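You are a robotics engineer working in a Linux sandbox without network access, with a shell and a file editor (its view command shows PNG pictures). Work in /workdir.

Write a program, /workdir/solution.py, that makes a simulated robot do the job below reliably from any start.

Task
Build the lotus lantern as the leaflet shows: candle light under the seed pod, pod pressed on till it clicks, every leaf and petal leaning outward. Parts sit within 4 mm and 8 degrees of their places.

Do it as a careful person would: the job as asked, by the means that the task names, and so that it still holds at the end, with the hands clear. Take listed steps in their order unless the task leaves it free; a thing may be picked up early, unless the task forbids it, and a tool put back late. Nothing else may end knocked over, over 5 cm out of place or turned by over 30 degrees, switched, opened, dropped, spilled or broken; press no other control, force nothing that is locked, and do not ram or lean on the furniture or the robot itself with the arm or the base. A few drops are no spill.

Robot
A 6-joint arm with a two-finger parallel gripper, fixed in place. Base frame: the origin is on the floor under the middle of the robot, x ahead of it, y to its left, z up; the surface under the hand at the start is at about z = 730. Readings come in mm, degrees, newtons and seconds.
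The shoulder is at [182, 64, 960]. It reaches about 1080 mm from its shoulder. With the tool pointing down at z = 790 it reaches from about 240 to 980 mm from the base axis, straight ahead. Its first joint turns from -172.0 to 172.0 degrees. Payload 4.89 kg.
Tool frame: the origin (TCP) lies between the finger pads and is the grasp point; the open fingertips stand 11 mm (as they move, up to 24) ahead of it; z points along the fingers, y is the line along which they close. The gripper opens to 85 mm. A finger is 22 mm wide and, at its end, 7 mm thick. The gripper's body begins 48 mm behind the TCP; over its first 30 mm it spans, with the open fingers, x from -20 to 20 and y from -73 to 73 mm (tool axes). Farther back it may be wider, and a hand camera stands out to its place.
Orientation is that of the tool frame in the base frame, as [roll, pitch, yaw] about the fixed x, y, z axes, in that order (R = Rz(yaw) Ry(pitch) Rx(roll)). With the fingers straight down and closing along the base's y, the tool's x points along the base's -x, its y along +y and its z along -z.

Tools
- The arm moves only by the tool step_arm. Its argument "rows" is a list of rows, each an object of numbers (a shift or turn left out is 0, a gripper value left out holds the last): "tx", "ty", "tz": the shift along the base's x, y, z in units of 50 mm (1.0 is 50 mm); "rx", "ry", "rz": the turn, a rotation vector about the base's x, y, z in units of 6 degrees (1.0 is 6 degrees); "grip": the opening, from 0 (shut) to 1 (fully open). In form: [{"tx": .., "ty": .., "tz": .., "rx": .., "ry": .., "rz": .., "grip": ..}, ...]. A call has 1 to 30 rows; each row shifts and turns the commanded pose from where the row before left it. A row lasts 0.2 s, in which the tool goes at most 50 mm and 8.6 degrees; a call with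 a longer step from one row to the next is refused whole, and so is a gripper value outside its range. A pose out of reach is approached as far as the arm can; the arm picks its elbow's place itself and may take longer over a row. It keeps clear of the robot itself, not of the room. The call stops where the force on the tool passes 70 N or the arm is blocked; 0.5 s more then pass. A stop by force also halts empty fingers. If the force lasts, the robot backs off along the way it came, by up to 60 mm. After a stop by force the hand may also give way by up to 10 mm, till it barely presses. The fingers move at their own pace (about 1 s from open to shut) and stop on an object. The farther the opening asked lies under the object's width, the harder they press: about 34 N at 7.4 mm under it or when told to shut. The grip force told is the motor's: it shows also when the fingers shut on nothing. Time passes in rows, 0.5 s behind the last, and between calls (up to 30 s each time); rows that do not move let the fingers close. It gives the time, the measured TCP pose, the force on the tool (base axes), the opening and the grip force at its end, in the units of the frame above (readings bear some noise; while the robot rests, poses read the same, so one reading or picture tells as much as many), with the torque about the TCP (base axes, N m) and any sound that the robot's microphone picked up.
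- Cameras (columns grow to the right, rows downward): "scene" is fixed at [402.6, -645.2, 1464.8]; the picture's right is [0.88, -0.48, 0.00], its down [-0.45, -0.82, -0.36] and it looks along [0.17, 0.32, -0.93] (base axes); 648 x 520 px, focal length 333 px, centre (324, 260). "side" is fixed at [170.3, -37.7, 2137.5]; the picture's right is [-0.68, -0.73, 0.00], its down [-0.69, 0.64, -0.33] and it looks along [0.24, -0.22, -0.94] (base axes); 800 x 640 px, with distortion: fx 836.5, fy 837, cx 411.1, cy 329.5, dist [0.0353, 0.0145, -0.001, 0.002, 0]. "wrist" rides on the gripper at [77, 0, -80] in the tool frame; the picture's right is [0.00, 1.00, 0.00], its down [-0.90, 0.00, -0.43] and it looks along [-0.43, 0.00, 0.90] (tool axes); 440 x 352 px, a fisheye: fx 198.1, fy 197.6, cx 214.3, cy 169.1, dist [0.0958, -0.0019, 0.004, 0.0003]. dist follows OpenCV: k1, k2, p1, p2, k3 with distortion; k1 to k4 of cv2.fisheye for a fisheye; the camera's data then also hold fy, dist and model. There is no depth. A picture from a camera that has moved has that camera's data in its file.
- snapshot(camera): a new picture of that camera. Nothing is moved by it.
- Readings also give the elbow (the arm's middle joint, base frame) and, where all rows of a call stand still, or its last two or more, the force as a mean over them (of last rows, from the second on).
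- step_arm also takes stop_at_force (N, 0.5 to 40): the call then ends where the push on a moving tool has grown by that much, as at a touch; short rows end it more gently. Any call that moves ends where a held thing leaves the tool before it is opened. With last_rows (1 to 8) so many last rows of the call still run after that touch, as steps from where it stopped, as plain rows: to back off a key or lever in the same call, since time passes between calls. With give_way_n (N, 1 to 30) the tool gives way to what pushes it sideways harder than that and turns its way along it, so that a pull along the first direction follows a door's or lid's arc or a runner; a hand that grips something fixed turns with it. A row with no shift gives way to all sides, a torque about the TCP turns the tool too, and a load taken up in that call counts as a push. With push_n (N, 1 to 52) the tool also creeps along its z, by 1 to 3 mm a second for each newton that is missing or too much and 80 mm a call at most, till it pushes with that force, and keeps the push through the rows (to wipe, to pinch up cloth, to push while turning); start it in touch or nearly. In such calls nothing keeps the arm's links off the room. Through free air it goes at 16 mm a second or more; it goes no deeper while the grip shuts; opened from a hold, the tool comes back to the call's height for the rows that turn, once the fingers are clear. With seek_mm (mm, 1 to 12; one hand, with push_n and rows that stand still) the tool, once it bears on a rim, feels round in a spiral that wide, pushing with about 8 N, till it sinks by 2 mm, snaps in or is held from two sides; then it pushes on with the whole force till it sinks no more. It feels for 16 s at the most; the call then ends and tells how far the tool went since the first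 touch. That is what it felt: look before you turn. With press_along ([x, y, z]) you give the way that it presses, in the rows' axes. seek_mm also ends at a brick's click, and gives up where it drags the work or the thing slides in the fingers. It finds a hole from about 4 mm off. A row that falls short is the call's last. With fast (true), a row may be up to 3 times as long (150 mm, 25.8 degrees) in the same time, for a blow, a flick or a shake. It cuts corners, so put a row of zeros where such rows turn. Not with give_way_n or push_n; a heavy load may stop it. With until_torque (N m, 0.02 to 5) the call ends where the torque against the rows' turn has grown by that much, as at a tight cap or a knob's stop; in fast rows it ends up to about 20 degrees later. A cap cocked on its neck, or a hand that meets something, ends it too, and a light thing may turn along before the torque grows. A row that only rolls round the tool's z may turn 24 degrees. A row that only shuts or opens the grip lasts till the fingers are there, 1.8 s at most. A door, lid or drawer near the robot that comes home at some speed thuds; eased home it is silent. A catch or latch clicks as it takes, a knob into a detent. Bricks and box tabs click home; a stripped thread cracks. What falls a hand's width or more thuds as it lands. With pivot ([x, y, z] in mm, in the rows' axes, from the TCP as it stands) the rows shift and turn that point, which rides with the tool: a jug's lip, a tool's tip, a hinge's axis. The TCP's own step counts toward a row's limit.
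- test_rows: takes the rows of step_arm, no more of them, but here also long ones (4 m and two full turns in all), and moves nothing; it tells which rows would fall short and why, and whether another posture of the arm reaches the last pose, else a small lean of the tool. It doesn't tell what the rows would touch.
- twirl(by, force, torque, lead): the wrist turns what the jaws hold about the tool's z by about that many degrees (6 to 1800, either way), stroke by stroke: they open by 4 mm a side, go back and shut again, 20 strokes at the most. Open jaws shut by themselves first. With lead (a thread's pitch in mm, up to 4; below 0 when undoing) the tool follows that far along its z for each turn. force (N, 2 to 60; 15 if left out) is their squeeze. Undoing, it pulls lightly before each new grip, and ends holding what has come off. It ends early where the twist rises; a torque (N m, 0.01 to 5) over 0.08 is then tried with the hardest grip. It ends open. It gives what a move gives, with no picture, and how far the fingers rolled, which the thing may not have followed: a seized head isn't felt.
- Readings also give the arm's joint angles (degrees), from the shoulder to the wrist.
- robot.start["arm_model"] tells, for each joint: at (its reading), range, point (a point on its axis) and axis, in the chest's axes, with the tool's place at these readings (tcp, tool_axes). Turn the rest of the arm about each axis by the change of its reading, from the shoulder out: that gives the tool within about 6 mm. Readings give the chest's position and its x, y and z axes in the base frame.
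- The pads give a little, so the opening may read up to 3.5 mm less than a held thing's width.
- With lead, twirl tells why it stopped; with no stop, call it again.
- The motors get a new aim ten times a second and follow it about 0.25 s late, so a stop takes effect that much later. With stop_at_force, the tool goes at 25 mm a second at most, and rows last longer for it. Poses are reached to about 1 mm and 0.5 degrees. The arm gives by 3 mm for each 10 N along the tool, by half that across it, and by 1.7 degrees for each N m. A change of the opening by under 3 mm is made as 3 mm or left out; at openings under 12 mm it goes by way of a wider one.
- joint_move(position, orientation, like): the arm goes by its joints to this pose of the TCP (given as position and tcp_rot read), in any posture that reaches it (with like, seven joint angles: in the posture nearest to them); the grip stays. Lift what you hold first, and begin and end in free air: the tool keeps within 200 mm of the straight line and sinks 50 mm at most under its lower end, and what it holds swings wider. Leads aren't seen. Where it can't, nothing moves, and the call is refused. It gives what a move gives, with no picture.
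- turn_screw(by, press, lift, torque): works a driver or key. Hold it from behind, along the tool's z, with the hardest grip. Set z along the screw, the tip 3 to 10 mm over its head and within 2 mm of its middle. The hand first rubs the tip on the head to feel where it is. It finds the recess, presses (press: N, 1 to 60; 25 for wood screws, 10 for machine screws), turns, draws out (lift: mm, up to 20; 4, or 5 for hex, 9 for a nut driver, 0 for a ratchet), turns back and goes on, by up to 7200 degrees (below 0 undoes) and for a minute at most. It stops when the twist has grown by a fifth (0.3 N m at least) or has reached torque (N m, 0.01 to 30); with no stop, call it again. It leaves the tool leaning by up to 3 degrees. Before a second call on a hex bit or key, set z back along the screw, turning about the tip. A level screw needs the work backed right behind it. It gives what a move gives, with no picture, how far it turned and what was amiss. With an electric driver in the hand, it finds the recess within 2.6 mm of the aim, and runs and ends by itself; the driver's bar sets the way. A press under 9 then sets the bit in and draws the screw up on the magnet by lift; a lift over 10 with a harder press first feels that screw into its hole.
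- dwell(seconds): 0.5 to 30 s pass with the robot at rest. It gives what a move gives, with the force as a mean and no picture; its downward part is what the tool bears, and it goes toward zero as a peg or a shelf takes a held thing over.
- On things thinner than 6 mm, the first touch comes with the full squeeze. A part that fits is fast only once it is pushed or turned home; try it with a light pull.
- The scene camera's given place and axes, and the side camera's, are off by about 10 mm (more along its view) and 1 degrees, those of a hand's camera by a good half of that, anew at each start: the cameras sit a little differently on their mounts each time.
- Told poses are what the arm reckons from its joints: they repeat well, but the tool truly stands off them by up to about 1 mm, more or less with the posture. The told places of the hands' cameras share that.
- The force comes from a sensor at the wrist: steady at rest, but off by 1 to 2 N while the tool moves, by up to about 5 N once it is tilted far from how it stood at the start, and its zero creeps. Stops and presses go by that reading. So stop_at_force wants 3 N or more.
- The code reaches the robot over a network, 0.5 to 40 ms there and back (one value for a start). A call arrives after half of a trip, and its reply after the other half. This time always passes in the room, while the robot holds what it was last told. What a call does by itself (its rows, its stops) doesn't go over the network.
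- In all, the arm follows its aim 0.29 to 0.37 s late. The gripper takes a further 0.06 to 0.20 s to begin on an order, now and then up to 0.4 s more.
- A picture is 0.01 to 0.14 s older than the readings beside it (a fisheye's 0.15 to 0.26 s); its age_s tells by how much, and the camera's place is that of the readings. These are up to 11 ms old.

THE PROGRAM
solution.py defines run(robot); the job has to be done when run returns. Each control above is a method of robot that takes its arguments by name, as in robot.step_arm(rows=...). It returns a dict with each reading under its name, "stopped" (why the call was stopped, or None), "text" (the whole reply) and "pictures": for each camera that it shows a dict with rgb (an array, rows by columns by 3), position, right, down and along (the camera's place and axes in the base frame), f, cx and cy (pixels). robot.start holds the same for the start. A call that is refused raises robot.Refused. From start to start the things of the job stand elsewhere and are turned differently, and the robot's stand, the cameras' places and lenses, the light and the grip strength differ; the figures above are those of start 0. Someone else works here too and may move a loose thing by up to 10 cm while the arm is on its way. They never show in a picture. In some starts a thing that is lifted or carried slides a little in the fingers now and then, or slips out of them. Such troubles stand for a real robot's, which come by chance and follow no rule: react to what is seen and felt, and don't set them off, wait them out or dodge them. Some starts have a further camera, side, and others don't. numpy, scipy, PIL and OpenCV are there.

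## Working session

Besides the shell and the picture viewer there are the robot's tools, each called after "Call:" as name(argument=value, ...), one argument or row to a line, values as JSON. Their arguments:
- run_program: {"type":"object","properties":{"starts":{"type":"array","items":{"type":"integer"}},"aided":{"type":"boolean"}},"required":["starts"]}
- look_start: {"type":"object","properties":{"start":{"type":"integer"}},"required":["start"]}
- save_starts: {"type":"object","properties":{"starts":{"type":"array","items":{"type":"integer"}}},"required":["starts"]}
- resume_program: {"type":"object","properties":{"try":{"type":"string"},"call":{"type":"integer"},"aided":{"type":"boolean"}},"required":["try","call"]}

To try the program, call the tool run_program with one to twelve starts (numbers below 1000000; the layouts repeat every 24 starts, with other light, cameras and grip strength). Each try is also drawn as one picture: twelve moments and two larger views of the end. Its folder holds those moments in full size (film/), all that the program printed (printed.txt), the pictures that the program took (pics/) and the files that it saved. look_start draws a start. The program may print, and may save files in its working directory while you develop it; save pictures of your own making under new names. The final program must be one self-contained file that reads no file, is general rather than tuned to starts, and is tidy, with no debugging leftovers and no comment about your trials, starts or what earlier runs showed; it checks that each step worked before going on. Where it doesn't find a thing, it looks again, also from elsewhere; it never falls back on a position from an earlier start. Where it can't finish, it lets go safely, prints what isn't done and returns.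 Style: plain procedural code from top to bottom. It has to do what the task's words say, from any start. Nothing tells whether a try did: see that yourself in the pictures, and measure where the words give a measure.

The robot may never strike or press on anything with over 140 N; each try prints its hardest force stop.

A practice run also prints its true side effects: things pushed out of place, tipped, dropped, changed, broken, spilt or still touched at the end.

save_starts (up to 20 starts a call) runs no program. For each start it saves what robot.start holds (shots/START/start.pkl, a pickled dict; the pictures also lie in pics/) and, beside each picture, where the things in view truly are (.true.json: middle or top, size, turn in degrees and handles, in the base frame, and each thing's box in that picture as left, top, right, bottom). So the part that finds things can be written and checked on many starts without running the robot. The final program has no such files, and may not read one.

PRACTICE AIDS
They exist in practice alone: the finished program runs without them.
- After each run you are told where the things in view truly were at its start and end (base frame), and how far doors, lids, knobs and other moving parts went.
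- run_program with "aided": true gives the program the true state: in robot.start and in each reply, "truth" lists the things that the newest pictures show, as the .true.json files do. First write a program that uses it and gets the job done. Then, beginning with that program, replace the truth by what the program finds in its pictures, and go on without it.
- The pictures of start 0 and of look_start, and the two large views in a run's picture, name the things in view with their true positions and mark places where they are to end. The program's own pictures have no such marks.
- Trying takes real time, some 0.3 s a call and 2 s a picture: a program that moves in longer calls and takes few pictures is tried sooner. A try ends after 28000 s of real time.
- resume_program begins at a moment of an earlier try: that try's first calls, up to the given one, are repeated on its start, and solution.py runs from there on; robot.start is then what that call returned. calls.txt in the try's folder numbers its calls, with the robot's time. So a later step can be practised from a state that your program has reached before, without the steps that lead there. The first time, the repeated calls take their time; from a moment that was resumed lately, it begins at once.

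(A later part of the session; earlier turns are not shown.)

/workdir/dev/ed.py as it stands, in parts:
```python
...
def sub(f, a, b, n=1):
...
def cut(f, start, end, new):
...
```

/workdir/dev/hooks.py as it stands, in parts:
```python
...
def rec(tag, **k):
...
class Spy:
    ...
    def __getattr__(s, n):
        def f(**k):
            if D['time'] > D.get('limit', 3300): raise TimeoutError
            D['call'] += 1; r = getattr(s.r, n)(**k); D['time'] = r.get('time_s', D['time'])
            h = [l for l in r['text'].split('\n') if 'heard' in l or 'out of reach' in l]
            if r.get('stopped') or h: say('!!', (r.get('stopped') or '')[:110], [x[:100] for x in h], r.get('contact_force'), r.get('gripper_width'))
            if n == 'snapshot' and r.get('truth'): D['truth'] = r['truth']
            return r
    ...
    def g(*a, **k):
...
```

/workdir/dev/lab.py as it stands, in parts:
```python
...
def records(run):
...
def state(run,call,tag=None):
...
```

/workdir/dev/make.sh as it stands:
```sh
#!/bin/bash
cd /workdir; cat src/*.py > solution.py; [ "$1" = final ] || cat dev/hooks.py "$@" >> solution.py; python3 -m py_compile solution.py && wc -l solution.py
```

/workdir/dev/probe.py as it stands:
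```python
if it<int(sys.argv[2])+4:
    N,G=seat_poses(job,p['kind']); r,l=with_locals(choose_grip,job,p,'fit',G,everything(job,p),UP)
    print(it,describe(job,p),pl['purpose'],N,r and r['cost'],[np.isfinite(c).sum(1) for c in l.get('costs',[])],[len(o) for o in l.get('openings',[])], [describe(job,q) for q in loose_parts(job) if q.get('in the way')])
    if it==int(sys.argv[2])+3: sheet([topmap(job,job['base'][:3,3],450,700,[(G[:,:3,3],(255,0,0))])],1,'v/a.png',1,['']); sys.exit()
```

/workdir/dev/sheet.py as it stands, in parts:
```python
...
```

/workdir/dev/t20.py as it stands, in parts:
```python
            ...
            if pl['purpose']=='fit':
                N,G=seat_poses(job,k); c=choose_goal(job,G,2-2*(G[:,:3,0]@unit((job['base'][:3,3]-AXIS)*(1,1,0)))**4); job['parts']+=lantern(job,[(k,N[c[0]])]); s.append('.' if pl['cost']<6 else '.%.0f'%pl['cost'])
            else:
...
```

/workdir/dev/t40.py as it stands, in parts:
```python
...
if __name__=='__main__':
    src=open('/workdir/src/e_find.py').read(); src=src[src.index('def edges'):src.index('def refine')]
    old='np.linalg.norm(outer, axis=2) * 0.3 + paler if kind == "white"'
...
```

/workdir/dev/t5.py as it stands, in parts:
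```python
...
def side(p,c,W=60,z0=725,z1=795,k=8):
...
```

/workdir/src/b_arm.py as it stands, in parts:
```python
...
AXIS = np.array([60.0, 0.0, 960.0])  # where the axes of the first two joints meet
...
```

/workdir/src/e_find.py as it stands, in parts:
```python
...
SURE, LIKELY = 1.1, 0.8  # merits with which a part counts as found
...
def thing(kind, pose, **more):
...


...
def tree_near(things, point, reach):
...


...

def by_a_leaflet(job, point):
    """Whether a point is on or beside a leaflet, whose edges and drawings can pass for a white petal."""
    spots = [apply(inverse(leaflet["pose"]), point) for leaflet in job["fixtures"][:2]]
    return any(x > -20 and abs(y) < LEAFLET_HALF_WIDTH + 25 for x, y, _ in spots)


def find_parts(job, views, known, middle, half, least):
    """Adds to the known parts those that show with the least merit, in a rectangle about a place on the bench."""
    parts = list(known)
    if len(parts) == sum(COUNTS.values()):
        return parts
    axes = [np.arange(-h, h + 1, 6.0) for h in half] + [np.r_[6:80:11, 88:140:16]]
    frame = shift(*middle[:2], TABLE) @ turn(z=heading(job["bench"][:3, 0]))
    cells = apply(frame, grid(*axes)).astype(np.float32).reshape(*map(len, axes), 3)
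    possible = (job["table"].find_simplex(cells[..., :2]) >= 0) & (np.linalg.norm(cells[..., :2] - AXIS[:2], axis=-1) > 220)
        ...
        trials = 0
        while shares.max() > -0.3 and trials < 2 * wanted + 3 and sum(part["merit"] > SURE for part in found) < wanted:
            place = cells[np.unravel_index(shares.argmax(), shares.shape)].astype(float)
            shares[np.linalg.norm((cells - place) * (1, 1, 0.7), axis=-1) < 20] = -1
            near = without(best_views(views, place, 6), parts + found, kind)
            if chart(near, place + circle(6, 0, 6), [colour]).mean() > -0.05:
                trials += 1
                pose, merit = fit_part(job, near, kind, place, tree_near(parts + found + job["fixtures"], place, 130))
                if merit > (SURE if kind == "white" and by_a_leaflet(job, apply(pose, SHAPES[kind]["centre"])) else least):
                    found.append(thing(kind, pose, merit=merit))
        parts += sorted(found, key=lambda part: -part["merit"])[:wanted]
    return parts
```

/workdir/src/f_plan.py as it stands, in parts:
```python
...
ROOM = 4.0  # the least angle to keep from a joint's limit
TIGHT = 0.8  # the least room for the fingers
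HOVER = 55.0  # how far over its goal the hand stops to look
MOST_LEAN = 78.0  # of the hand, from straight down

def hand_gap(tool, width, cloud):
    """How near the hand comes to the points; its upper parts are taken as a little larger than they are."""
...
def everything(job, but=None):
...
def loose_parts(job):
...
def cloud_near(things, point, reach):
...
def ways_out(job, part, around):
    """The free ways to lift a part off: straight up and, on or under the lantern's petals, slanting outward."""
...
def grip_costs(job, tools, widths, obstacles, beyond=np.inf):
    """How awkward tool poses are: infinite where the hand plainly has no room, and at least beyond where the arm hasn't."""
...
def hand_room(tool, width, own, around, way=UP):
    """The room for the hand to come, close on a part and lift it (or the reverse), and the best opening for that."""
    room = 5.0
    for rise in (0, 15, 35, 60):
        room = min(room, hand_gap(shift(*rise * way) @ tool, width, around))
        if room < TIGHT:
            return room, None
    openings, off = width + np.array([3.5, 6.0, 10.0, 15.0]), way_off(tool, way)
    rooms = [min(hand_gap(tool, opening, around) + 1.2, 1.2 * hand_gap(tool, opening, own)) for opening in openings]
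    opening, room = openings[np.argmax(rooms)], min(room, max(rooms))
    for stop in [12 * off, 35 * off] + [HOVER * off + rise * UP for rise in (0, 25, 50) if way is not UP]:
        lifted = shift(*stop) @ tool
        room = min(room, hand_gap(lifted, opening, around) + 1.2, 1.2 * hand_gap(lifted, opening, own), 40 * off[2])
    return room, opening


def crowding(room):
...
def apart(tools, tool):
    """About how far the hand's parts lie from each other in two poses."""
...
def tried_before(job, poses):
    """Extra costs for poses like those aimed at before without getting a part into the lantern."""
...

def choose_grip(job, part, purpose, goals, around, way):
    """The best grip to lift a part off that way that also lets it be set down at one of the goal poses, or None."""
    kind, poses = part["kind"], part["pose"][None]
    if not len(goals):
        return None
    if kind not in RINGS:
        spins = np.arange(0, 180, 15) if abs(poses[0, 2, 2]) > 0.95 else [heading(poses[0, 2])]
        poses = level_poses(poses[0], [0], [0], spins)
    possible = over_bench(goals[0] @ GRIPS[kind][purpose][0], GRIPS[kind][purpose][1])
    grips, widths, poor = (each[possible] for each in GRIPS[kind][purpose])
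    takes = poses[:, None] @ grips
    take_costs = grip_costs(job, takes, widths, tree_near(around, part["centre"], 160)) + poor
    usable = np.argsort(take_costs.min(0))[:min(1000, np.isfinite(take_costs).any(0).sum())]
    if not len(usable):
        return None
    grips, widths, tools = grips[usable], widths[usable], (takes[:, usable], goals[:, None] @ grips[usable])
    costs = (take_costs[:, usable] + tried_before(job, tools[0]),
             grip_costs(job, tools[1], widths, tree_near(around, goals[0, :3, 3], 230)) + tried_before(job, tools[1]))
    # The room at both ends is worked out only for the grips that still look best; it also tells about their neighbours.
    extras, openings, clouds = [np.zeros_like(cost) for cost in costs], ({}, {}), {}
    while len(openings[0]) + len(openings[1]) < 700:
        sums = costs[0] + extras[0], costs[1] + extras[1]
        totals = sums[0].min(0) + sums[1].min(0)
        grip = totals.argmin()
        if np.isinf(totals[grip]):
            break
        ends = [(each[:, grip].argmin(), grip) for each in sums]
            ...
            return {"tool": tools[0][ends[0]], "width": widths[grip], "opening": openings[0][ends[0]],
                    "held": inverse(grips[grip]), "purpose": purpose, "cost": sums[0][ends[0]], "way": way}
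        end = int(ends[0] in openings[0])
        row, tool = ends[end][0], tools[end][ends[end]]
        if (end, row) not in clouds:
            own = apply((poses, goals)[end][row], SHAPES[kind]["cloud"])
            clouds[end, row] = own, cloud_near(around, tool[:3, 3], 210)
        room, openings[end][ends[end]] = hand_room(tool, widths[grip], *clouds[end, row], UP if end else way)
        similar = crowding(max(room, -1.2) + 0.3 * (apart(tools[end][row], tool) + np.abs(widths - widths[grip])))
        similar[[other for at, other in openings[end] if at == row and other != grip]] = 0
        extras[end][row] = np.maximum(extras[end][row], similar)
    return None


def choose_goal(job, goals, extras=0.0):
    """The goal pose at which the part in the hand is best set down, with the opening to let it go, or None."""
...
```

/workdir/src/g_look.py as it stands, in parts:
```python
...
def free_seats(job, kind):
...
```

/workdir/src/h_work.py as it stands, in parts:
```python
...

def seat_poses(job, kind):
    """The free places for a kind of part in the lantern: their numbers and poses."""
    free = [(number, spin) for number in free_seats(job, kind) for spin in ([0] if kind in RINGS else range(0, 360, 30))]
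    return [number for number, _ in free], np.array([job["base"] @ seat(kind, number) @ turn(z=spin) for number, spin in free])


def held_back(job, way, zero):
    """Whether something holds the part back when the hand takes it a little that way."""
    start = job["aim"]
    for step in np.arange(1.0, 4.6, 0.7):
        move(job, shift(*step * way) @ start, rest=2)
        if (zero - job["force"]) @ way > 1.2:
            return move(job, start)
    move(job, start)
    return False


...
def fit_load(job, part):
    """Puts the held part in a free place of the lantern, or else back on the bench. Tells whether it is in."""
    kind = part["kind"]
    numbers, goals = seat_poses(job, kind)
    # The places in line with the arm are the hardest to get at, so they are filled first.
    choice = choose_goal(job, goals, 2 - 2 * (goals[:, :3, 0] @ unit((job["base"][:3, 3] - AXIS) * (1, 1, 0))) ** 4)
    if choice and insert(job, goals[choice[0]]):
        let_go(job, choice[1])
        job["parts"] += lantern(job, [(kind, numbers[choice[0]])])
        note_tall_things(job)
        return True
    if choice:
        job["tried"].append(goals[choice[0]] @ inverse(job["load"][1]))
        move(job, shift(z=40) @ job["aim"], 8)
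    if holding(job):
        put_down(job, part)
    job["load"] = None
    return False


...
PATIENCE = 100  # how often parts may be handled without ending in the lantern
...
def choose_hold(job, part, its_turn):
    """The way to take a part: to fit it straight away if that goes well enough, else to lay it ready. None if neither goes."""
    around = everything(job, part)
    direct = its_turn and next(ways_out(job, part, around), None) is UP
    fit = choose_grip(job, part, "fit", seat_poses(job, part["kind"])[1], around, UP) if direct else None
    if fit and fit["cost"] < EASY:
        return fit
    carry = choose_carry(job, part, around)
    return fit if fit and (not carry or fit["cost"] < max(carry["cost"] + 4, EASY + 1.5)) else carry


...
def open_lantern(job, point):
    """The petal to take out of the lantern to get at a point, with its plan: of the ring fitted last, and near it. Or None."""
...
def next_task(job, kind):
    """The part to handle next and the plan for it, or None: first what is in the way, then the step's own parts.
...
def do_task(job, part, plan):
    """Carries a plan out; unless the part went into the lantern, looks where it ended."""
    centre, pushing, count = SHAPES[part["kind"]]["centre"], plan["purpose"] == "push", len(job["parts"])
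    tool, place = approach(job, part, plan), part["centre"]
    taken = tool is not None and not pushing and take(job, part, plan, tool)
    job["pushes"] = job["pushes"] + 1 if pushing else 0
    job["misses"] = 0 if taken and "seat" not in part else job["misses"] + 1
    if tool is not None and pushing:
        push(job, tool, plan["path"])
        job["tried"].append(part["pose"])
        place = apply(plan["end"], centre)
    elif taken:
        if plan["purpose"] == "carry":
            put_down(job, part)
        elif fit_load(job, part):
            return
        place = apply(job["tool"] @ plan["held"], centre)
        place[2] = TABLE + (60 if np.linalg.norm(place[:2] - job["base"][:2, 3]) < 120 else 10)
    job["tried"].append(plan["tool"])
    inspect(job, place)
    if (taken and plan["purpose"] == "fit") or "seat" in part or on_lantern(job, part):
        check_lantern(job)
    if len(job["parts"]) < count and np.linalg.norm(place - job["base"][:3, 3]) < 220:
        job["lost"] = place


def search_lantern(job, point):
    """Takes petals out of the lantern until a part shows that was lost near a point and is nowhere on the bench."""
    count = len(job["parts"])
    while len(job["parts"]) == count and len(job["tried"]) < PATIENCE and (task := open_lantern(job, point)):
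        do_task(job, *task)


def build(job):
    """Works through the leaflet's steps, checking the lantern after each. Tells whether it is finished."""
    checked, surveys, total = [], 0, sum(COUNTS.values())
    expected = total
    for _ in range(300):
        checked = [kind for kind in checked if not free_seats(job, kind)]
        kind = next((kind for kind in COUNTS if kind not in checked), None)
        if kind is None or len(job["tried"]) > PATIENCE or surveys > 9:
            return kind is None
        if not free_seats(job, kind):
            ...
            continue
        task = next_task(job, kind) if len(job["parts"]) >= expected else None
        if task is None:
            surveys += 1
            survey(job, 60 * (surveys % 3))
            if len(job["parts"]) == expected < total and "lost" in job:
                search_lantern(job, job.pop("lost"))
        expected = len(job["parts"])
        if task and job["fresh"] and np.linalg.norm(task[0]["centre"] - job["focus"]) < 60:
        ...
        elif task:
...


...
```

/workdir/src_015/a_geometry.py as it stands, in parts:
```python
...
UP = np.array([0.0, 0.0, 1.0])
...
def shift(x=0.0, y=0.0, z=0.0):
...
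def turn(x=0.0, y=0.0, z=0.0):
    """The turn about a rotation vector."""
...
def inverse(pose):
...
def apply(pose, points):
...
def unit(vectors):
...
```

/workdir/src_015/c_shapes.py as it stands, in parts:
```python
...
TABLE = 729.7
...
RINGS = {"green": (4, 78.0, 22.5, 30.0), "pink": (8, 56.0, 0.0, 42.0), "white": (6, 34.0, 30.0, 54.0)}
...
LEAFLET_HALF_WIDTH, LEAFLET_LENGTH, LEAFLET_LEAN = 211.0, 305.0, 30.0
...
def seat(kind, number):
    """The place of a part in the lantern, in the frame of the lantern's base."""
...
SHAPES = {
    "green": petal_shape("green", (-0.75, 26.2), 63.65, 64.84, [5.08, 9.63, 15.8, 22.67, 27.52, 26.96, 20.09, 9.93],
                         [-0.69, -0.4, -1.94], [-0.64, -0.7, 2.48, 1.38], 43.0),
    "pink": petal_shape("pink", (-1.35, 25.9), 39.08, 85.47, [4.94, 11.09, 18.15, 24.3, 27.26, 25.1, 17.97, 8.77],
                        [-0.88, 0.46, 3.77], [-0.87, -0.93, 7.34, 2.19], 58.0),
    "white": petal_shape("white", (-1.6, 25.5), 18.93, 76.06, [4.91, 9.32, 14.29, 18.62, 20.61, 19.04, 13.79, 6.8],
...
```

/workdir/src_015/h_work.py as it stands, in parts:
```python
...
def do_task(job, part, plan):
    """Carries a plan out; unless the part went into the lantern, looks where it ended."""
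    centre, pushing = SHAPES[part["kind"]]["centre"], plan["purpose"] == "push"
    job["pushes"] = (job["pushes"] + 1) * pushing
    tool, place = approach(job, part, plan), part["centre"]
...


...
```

```bash
cd /workdir/dev; cat > t64.py <<'EOF'
from lab import *
# all loose whites near a leaflet in any run
seen=set()
for d in sorted(glob.glob('/workdir/runs/01[1-8]_start*')):
    run=os.path.basename(d)
    if not os.path.exists(d+'/rec.pkl'): continue
    for r in records(run):
        if r['tag']!='update' or len(r['fixtures'])<2: continue
        for k,p,s in r['parts']:
            if s is None and k in RINGS:
                for f in r['fixtures'][:2]:
                    c=apply(inverse(f[1]@turn(y=LEAFLET_LEAN)),apply(p,SHAPES[k]['cloud'])); m=apply(inverse(f[1]),apply(p,SHAPES[k]['centre']))
                    if m[0]>-50 and abs(m[1])<LEAFLET_HALF_WIDTH+40:
                        key=(run,k,*np.round(m/15))
                        if key in seen: continue
                        seen.add(key); w=np.abs(c[:,1])<LEAFLET_HALF_WIDTH
                        print(run,r['call'],k,m.round(),'low %.0f'%(apply(p,SHAPES[k]['cloud'])[:,2].min()-TABLE),'behind %.2f max %.1f'%(np.mean(w&(c[:,0]>3)),c[w,0].max(initial=-99)))
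    records.cache_clear()
EOF
python3 t64.py | awk 'NR<90'; sed -n 150,189p ../src/c_shapes.py
```

```text
011_start240 40 pink [-48. 141.  13.] low 1 behind 0.00 max -9.8
011_start243 40 pink [-42. 169.  19.] low 4 behind 0.00 max -20.0
011_start243 40 white [-31.  86.   6.] low -1 behind 0.00 max -11.0
011_start249 40 green [ -48. -250.   14.] low 1 behind 0.00 max -99.0
011_start249 40 white [ -39. -135.    9.] low 2 behind 0.00 max -19.9
011_start249 40 white [ -29. -112.    5.] low 0 behind 0.00 max -3.3
011_start249 1648 white [ -42. -123.   11.] low -0 behind 0.00 max -22.3
011_start252 40 white [-41. -28.   6.] low -1 behind 0.00 max -19.1
011_start252 40 white [-34. 113.   6.] low 0 behind 0.00 max -13.8
011_start252 40 white [  32. -245.    6.] low -1 behind 0.00 max -99.0
011_start252 827 white [-34. 112.   7.] low 1 behind 0.00 max -14.5
011_start252 1244 white [-35. 112.   8.] low 2 behind 0.00 max -15.1
011_start256 40 white [-34.  23.   7.] low 1 behind 0.00 max -11.0
011_start256 40 white [ -30. -207.    7.] low 0 behind 0.00 max -11.1
011_start256 311 white [ -30. -206.    8.] low 1 behind 0.00 max -11.6
011_start260 40 green [-48. -52.  14.] low 0 behind 0.00 max -24.0
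011_start260 40 pink [-29. 213.   9.] low 0 behind 0.00 max -5.7
011_start260 40 white [ -41. -103.    6.] low 0 behind 0.00 max -11.4
011_start260 284 pink [-30. 157.   8.] low -0 behind 0.00 max -1.1
011_start260 1031 pink [ 41. 240.   8.] low 0 behind 0.02 max 31.0
011_start261 40 white [ -40. -181.    6.] low 1 behind 0.00 max -18.5
011_start261 40 white [-31.  53.   6.] low -0 behind 0.00 max -9.6
012_start0 40 pink [-48. 142.  12.] low 1 behind 0.00 max -9.6
013_start0 40 pink [-48. 141.  13.] low 1 behind 0.00 max -9.8
014_start1 40 white [-28.  30.   6.] low -0 behind 0.00 max -6.8
015_start265 40 white [-27.  32.   6.] low -0 behind 0.00 max -7.0
015_start265 1388 white [  42. -220.   31.] low 6 behind 0.49 max 57.6
015_start265 1487 white [  54. -187.   20.] low 7 behind 0.75 max 62.1
015_start265 1607 white [  57. -188.   23.] low 12 behind 0.73 max 64.8
015_start266 40 pink [-41. 231.  14.] low 2 behind 0.00 max -25.0
015_start266 40 white [-42.  99.   6.] low -0 behind 0.00 max -7.0
015_start266 1132 white [ 8. 95. 51.] low 7 behind 0.36 max 35.0
015_start268 40 white [ -10. -155.   32.] low -2 behind 0.00 max -4.3
015_start269 40 white [-40. -64.   7.] low 1 behind 0.00 max -12.4
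015_start272 1176 white [  72. -215.   19.] low 2 behind 0.38 max 83.0
015_start272 1274 white [  70. -199.    7.] low -6 behind 0.92 max 95.4
015_start272 1375 white [  50. -215.   19.] low 2 behind 0.39 max 58.9
015_start274 40 white [-29.  35.   7.] low 2 behind 0.00 max -7.4
015_start274 1195 white [  60. -224.   35.] low 1 behind 0.43 max 62.0
015_start274 1404 white [  15. -103.   54.] low 12 behind 0.41 max 40.4
015_start274 1410 white [  35. -101.   74.] low 17 behind 0.15 max 13.3
015_start275 40 white [  94. -188.   11.] low -2 behind 1.00 max 113.5
015_start275 666 pink [ -45. -129.    8.] low -0 behind 0.00 max -1.8
015_start275 920 white [ -24. -154.    5.] low 0 behind 0.00 max -3.3
015_start277 40 pink [-11. 241.   9.] low 0 behind 0.00 max -6.8
015_start277 40 white [-38. -50.   6.] low 0 behind 0.00 max -12.7
015_start278 40 pink [-50.  50.   9.] low 1 behind 0.00 max -23.3
015_start278 40 white [-42. -15.   7.] low 1 behind 0.00 max -5.0
015_start279 1159 white [  -2. -121.   38.] low 7 behind 0.02 max 7.2
015_start279 1414 white [  44. -197.   14.] low -2 behind 0.72 max 69.9
016_start268 40 white [  -9. -155.   31.] low -2 behind 0.00 max -3.6
016_start278 40 pink [-50.  49.   9.] low 1 behind 0.00 max -23.2
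016_start278 40 white [-42. -16.   7.] low 1 behind 0.00 max -4.7
018_start288 40 pink [-47. 141.  13.] low 2 behind 0.00 max -9.4
018_start288 216 white [-49. -28.   8.] low 1 behind 0.00 max -24.3
018_start288 222 white [-49. -28.   7.] low 0 behind 0.00 max -24.2
018_start300 40 white [-42. -26.   7.] low 0 behind 0.00 max -19.3
018_start300 40 white [-35. 114.   7.] low 1 behind 0.00 max -14.3
018_start300 40 white [  34. -244.    5.] low -2 behind 0.00 max -99.0
018_start300 470 white [  32. -224.    6.] low 0 behind 0.10 max 37.8
018_start304 40 white [-33.  22.   6.] low -1 behind 0.00 max -9.9
018_start304 40 white [ -31. -208.    6.] low -1 behind 0.00 max -11.9
018_start304 644 pink [-36. 109.   8.] low -0 behind 0.00 max -6.9
018_start304 1474 white [  18. -197.   65.] low 10 behind 0.00 max -1.9
018_start305 56 pink [-48. 111.   9.] low -0 behind 0.00 max -13.4
018_start305 56 pink [ 38. 249.  10.] low 1 behind 0.03 max 43.5
018_start305 620 pink [-48. -47.   5.] low 0 behind 0.00 max -6.2
018_start310 40 pink [-36. 166.  12.] low 1 behind 0.00 max -10.1
018_start311 40 pink [-50. 242.  64.] low 13 behind 0.00 max -99.0

def socket_edges():
    """Points on the edges of the base's golden rims, the way along them and the way out of the gold."""
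    points, outward = [], []
    for kind, ring in RINGS.items():
        for number in range(ring[0]):
            mouth = seat(kind, number) @ shift(z=SOCKET_DEPTH)
            for x, y, sign in ((5.7, 10.25, 1), (2.85, 7.3, -1), (-5.7, -10.25, -1), (-2.85, -7.3, 1)):
                points.append(apply(mouth, [(x, -.6 * y, 0), (x, 0, 0), (x, .6 * y, 0), (-.3 * x, y, 0), (.3 * x, y, 0)]))
                outward.append(sign * mouth[:3, [0, 0, 0, 1, 1]].T)
    for radius, sign in ((15.5, 1), (11.4, -1)):
        points.append(circle(radius, RING_TOP, 24))
        outward.append(circle(sign, 0, 24))
    return np.vstack(points), np.cross(UP, np.vstack(outward)), np.vstack(outward)


def base_cloud():
    tiers = [drum(radius, top - 14, top, 3.6) for radius, top in TIERS] + [drum(15.5, 40, RING_TOP, 3.6)]
    socket = block((-5.7, -10.3, 0), (5.7, 10.3, SOCKET_DEPTH), 3.6)
    return np.vstack(tiers + [apply(seat(kind, k), socket) for kind in RINGS for k in range(RINGS[kind][0])])


SOCKET_EDGES = socket_edges()
SHAPES = {
    "green": petal_shape("green", (-0.75, 26.2), 63.65, 64.84, [5.08, 9.63, 15.8, 22.67, 27.52, 26.96, 20.09, 9.93],
                         [-0.69, -0.4, -1.94], [-0.64, -0.7, 2.48, 1.38], 43.0),
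    "pink": petal_shape("pink", (-1.35, 25.9), 39.08, 85.47, [4.94, 11.09, 18.15, 24.3, 27.26, 25.1, 17.97, 8.77],
                        [-0.88, 0.46, 3.77], [-0.87, -0.93, 7.34, 2.19], 58.0),
    "white": petal_shape("white", (-1.6, 25.5), 18.93, 76.06, [4.91, 9.32, 14.29, 18.62, 20.61, 19.04, 13.79, 6.8],
                         [-0.94, 0.23, 4.93], [0.35, -0.6, 8.07, 1.19], 72.0),
    "candle": round_shape("red", (11.1, 25.3), (2.8, 39.0), 22.0),
    "pod": round_shape("yellow", (18.5, 49.0), (22.3, 56.0), 53.0),
    "base": {"centre": np.zeros(3), "cloud": base_cloud()},
    "leaflet": leaflet_shape(),
    "stand": stand_shape(),
    "wall": {"centre": np.zeros(3), "cloud": block((-520, 0, 0), (400, 0, 560), 8.0)},
    "pink rack": rack_shape(70, -115, 72.0, 4, [-40, 40]),
    "white rack": rack_shape(28, -122, 49.3, 6, [0]),
    "green rack": rack_shape(30, -116, 70.0, 4, [0]),
}
```

```bash
cd /workdir/dev; cp -r ../src ../src_018; cat > e.py <<'EOF'
from ed import *
E='/workdir/src/e_find.py'; F='/workdir/src/f_plan.py'; H='/workdir/src/h_work.py'
cut(E,'def by_a_leaflet','def find_parts','''def maybe_drawn(job, part):
    """Whether a find may be a leaflet's edge or drawing, which can pass for a white petal."""
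    spots = [apply(inverse(leaflet["pose"]), part["centre"]) for leaflet in job["fixtures"][:2]]
    doubtful = part["kind"] == "white" and (part["merit"] < SURE or part["cloud"][:, 2].min() > TABLE + 5)
    return doubtful and any(x > -20 and abs(y) < LEAFLET_HALF_WIDTH + 25 for x, y, _ in spots)


''')
sub(E,'''                if merit > (SURE if kind == "white" and by_a_leaflet(job, apply(pose, SHAPES[kind]["centre"])) else least):
                    found.append(thing(kind, pose, merit=merit))
''','''                part = thing(kind, pose, merit=merit)
                if merit > least and not maybe_drawn(job, part):
                    found.append(part)
''')
sub(F,'''TIGHT = 0.8  # the least room for the fingers
''','''TIGHT = 0.8  # the least room for the fingers
PLAY = 0.5  # how much less will do where a part is set down
''')
sub(F,'''        if room < TIGHT:
            return room, None''','''        if room < TIGHT - PLAY:
            return room, None''')
sub(F,'def choose_grip(job, part, purpose, goals, around, way):','def choose_grip(job, part, purpose, goals, around, way, goal_costs=0.0):')
sub(F,'''    costs = (take_costs[:, usable] + tried_before(job, tools[0]),
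             grip_costs(job, tools[1], widths, tree_near(around, goals[0, :3, 3], 230)) + tried_before(job, tools[1]))
''','''    end_costs = grip_costs(job, tools[1], widths, tree_near(around, goals[0, :3, 3], 230)) + np.reshape(goal_costs, (-1, 1))
    costs = take_costs[:, usable] + tried_before(job, tools[0]), end_costs + tried_before(job, tools[1])
''')
sub(F,'''        similar = crowding(max(room, -1.2) + 0.3 * (apart(tools[end][row], tool) + np.abs(widths - widths[grip])))
''','''        unlike = apart(tools[end][row], tool) + np.abs(widths - widths[grip])
        similar = crowding(max(room + PLAY * end, -1.2) + 0.3 * unlike)
''')
cut(H,'def seat_poses','def held_back','''def seat_poses(job, kind):
    """The free places for a kind of part in the lantern: their numbers, their poses and their costs.

    The places in line with the arm are the hardest to get at, above all on its side. They cost least, to be filled first.
    """
    free = [(number, spin) for number in free_seats(job, kind) for spin in ([0] if kind in RINGS else range(0, 360, 30))]
    poses = np.reshape([job["base"] @ seat(kind, number) @ turn(z=spin) for number, spin in free], (-1, 4, 4))
    toward = poses[:, :3, 0] @ unit((AXIS - job["base"][:3, 3]) * (1, 1, 0)) * (kind in RINGS)
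    return [number for number, _ in free], poses, 3 - 2.5 * toward ** 4 - 0.5 * toward ** 3


''')
sub(H,'''    numbers, goals = seat_poses(job, kind)
    # The places in line with the arm are the hardest to get at, so they are filled first.
    choice = choose_goal(job, goals, 2 - 2 * (goals[:, :3, 0] @ unit((job["base"][:3, 3] - AXIS) * (1, 1, 0))) ** 4)
''','''    numbers, goals, costs = seat_poses(job, kind)
    choice = choose_goal(job, goals, costs)
''')
sub(H,'''    around = everything(job, part)
    direct = its_turn and next(ways_out(job, part, around), None) is UP
    fit = choose_grip(job, part, "fit", seat_poses(job, part["kind"])[1], around, UP) if direct else None
''','''    around, (_, goals, costs) = everything(job, part), seat_poses(job, part["kind"])
    direct = its_turn and next(ways_out(job, part, around), None) is UP
    fit = choose_grip(job, part, "fit", goals, around, UP, costs) if direct else None
''')
sub(H,'''    centre, pushing, count = SHAPES[part["kind"]]["centre"], plan["purpose"] == "push", len(job["parts"])
''','''    centre, pushing = SHAPES[part["kind"]]["centre"], plan["purpose"] == "push"
''')
sub(H,'''    if len(job["parts"]) < count and np.linalg.norm(place - job["base"][:3, 3]) < 220:
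        job["lost"] = place
''','')
cut(H,'def search_lantern','def build','''def search_lantern(job, point):
    """Takes petals out of the lantern until a part shows that was lost near a point. Tells whether it did."""
    count = len(job["parts"])
    while len(job["parts"]) <= count and len(job["tried"]) < PATIENCE and (task := open_lantern(job, point)):
        do_task(job, *task)
    return len(job["parts"]) > count


''')
sub(H,'''    expected = total
''','''    expected, lost = total, None
''')
sub(H,'''        task = next_task(job, kind) if len(job["parts"]) >= expected else None
''','''        task, lost = (next_task(job, kind), lost) if len(job["parts"]) >= expected else (None, job["focus"])
''')
sub(H,'''            if len(job["parts"]) == expected < total and "lost" in job:
                search_lantern(job, job.pop("lost"))
''','''            if len(job["parts"]) == expected < total and lost is not None and not search_lantern(job, lost):
                lost = None
''')
sub('/workdir/dev/t20.py','''N,G=seat_poses(job,k); c=choose_goal(job,G,2-2*(G[:,:3,0]@unit((job['base'][:3,3]-AXIS)*(1,1,0)))**4)''','''N,G,C=seat_poses(job,k); c=choose_goal(job,G,C)''')
sub('/workdir/dev/t20.py','''s.append('.' if pl['cost']<6 else '.%.0f'%pl['cost'])''','''s.append(('.' if pl['cost']<6 else '.%.0f'%pl['cost'])+'*'*int(k in RINGS and C[c[0]]<.9 and G[c[0],:3,0]@(AXIS-job['base'][:3,3])>0))''')
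EOF
python3 e.py; cat > t65.py <<'EOF'
from lab import *
job=state('018_start307',2053,'task'); job['load']=None; p=loose_parts(job)[0]
pl=choose_hold(job,p,True); g=inverse(pl['held']); print(pl['purpose'],pl['cost'],np.degrees(np.arctan2(g[0,2],-g[2,2])),g[0,0]>0)
N,G,C=seat_poses(job,'white'); T=G[0]@g
for o in job['parts']:
    if o is not p:
        r=[round(hand_gap(shift(z=z)@T,pl['width'],o['cloud']),1) for z in (0,15,35,60)]
        if min(r)<4: print(o['kind'],o['seat'],r)
cl=cloud_near(everything(job,p),T[:3,3],210); P=apply(inverse(T),cl); d=np.array([hand_gap(T,pl['width'],c[None]) for c in cl]); print(P[np.argsort(d)[:6]],np.sort(d)[:6])
EOF
python3 t65.py
```

```text
fit 3.7183688512408692 36.0 True
white 1 [np.float64(0.5), np.float64(5.0), np.float64(10.1), np.float64(15.0)]
white 3 [np.float64(0.5), np.float64(5.0), np.float64(10.0), np.float64(15.0)]
[[  4.24 -34.2   16.09]
 [  4.24  34.2   16.09]
 [  2.22 -33.14  17.92]
 [  2.22  33.14  17.92]
 [ -7.21 -29.25  23.97]
 [ -7.21  29.25  23.97]] [0.48 0.48 1.22 1.22 1.53 1.53]
```

```bash
cd /workdir/dev; (python3 t20.py "range(0,24,2)" > /tmp/a.txt 2>&1 &) ; timeout 570 python3 t20.py "range(1,24,2)" > /tmp/b.txt 2>&1; cat /tmp/a.txt /tmp/b.txt
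```

```text
0 t18 . . pi2 pi4 whPUSH8 wh5 wh2 . . . . . .* . . . . . . .* . . wh4 . . wh5 .
2 t36 . . pi1 pi1 wh2 gr3 pi1 wh2 whPUSH19 . . . . .* . pi2 . . . pi5 . . pi5 . .* wh1 . . . wh2 . .
4 t32 . . pi2 gr4 . . . gr4 . . . . .* . . . pi2 . wh2 .* wh1 wh1 . . wh1 . . whPUSH19 wh2 .
6 t29 . . pi4 pi1 wh2 wh1 wh2 whPUSH13 wh5 . . . wh1 . .* . . .* . . . . .* . . . . .
8 t20 . . wh2 wh2 wh4 gr1 gr5 . . . . .* pi2 . . pi4 . . .6 . . .7* wh4 . . . . .
10 t23 . . wh3 wh3 gr4 gr5 wh2 pi4 piPUSH19 pi3 . . . . .* . pi2 . . pi1 . . . pi3 . wh5 .* . wh2 . . wh2 . .
12 t26 . . pi3 pi1 wh2 wh2 wh2 wh2 piPUSH8 pi3 whPUSH19 whPUSH13 wh4 . gr3 .6 . . .* . . . . pi4 . . . .* . . . . wh3 .
14 t19 . . pi3 pi4 wh2 wh5 pi1 . . . gr4 . .* . . pi3 .* . . . . .7* wh3 . . . .7 .
16 t23 . . wh2 wh5 wh3 gr4 whPUSH13 wh4 . . . . .* . . . . .* . pi1 . .* . . . wh2 . whPUSH19 wh1 .
18 t24 . . wh3 wh2 wh2 gr2 gr6 whPUSH13 wh2 . . gr1 . .7 .* . . . pi4 . . . . .* . . . . wh2 .
20 t49 . . pi2 wh2 gr1 pi1 pi3 pi6 pi1 piPUSH19 whPUSH8 whPUSH8 wh8 . . . . .* . . . . pi2 . pi3 . . wh2 .* . wh2 . . wh5 . .6
1 t27 . . pi2 wh1 wh2 wh2 piPUSH8 pi3 . . . wh1 . .* . pi2 . . . pi2 . pi5 . . .* . . . . wh3 .
3 t28 . . wh2 wh2 wh5 gr6 pi2 piPUSH13 . gr1 . . . .* . . . . . . . .* . . . . .
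5 t24 . . pi1 pi1 whPUSH13 gr1 . . . wh2 grPUSH13 . .* . pi5 . . .* . . . wh5 .* . wh2 . . . wh2 .
7 t34 . . pi1 pi1 wh5 wh3 wh2 gr2 pi2 piPUSH5 gr8 piPUSH13 pi1 . . . . .* . . pi2 . . . pi1 . pi1 . .* . . wh2 . . wh2 .
9 t19 . . wh2 wh2 gr4 wh4 pi2 piPUSH8 pi2 . . gr1 . gr5 . .* . . . pi2 . . pi4 . . wh1 .* . . . . STUCK []
11 t19 . . pi1 wh4 pi1 wh3 wh2 . . . gr2 . pi3 .* . . .* pi2 . pi3 . . . wh2 .* . . wh2 . . .
13 t17 . . pi2 wh2 wh2 pi6 gr4 wh5 piPUSH19 pi1 . gr4 . . . .* . . pi2 .* . pi2 . pi1 . . .* . . . . .
15 t15 . . pi4 wh2 wh2 pi1 gr4 . . . . .* . . . pi4 . . . pi1 . wh5 .* wh2 . . wh3 . . .
17 t32 . . pi2 wh2 wh1 pi5 pi1 whPUSH3 wh8 . . . . .* . . . pi2 . . . pi1 . wh2 .* . . . wh2 . wh2 .
19 t29 . . pi5 wh2 wh2 wh4 wh2 grPUSH19 gr6 . . . . .* . . . . pi3 . . . wh5 . .* . . . .
21 t34 . . pi6 wh1 wh5 wh3 wh2 wh3 gr6 piPUSH5 pi3 . . . . .* . pi2 . . . . pi7 . piPUSH19 . wh2 .* . . . . .
23 t21 . . pi2 pi1 wh6 gr6 gr3 . . . . .* . . .* . pi4 . . pi1 . wh2 .* . wh4 . . . wh6 .
```

```bash
cd /workdir; sed -i "s/D.get('limit', 3300)/D.get('limit', 4500)/" dev/hooks.py; dev/make.sh; df -h /workdir | tail -1
```

```text
2170 solution.py
/dev/vda        252G  6.5G   75G   8% /
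```

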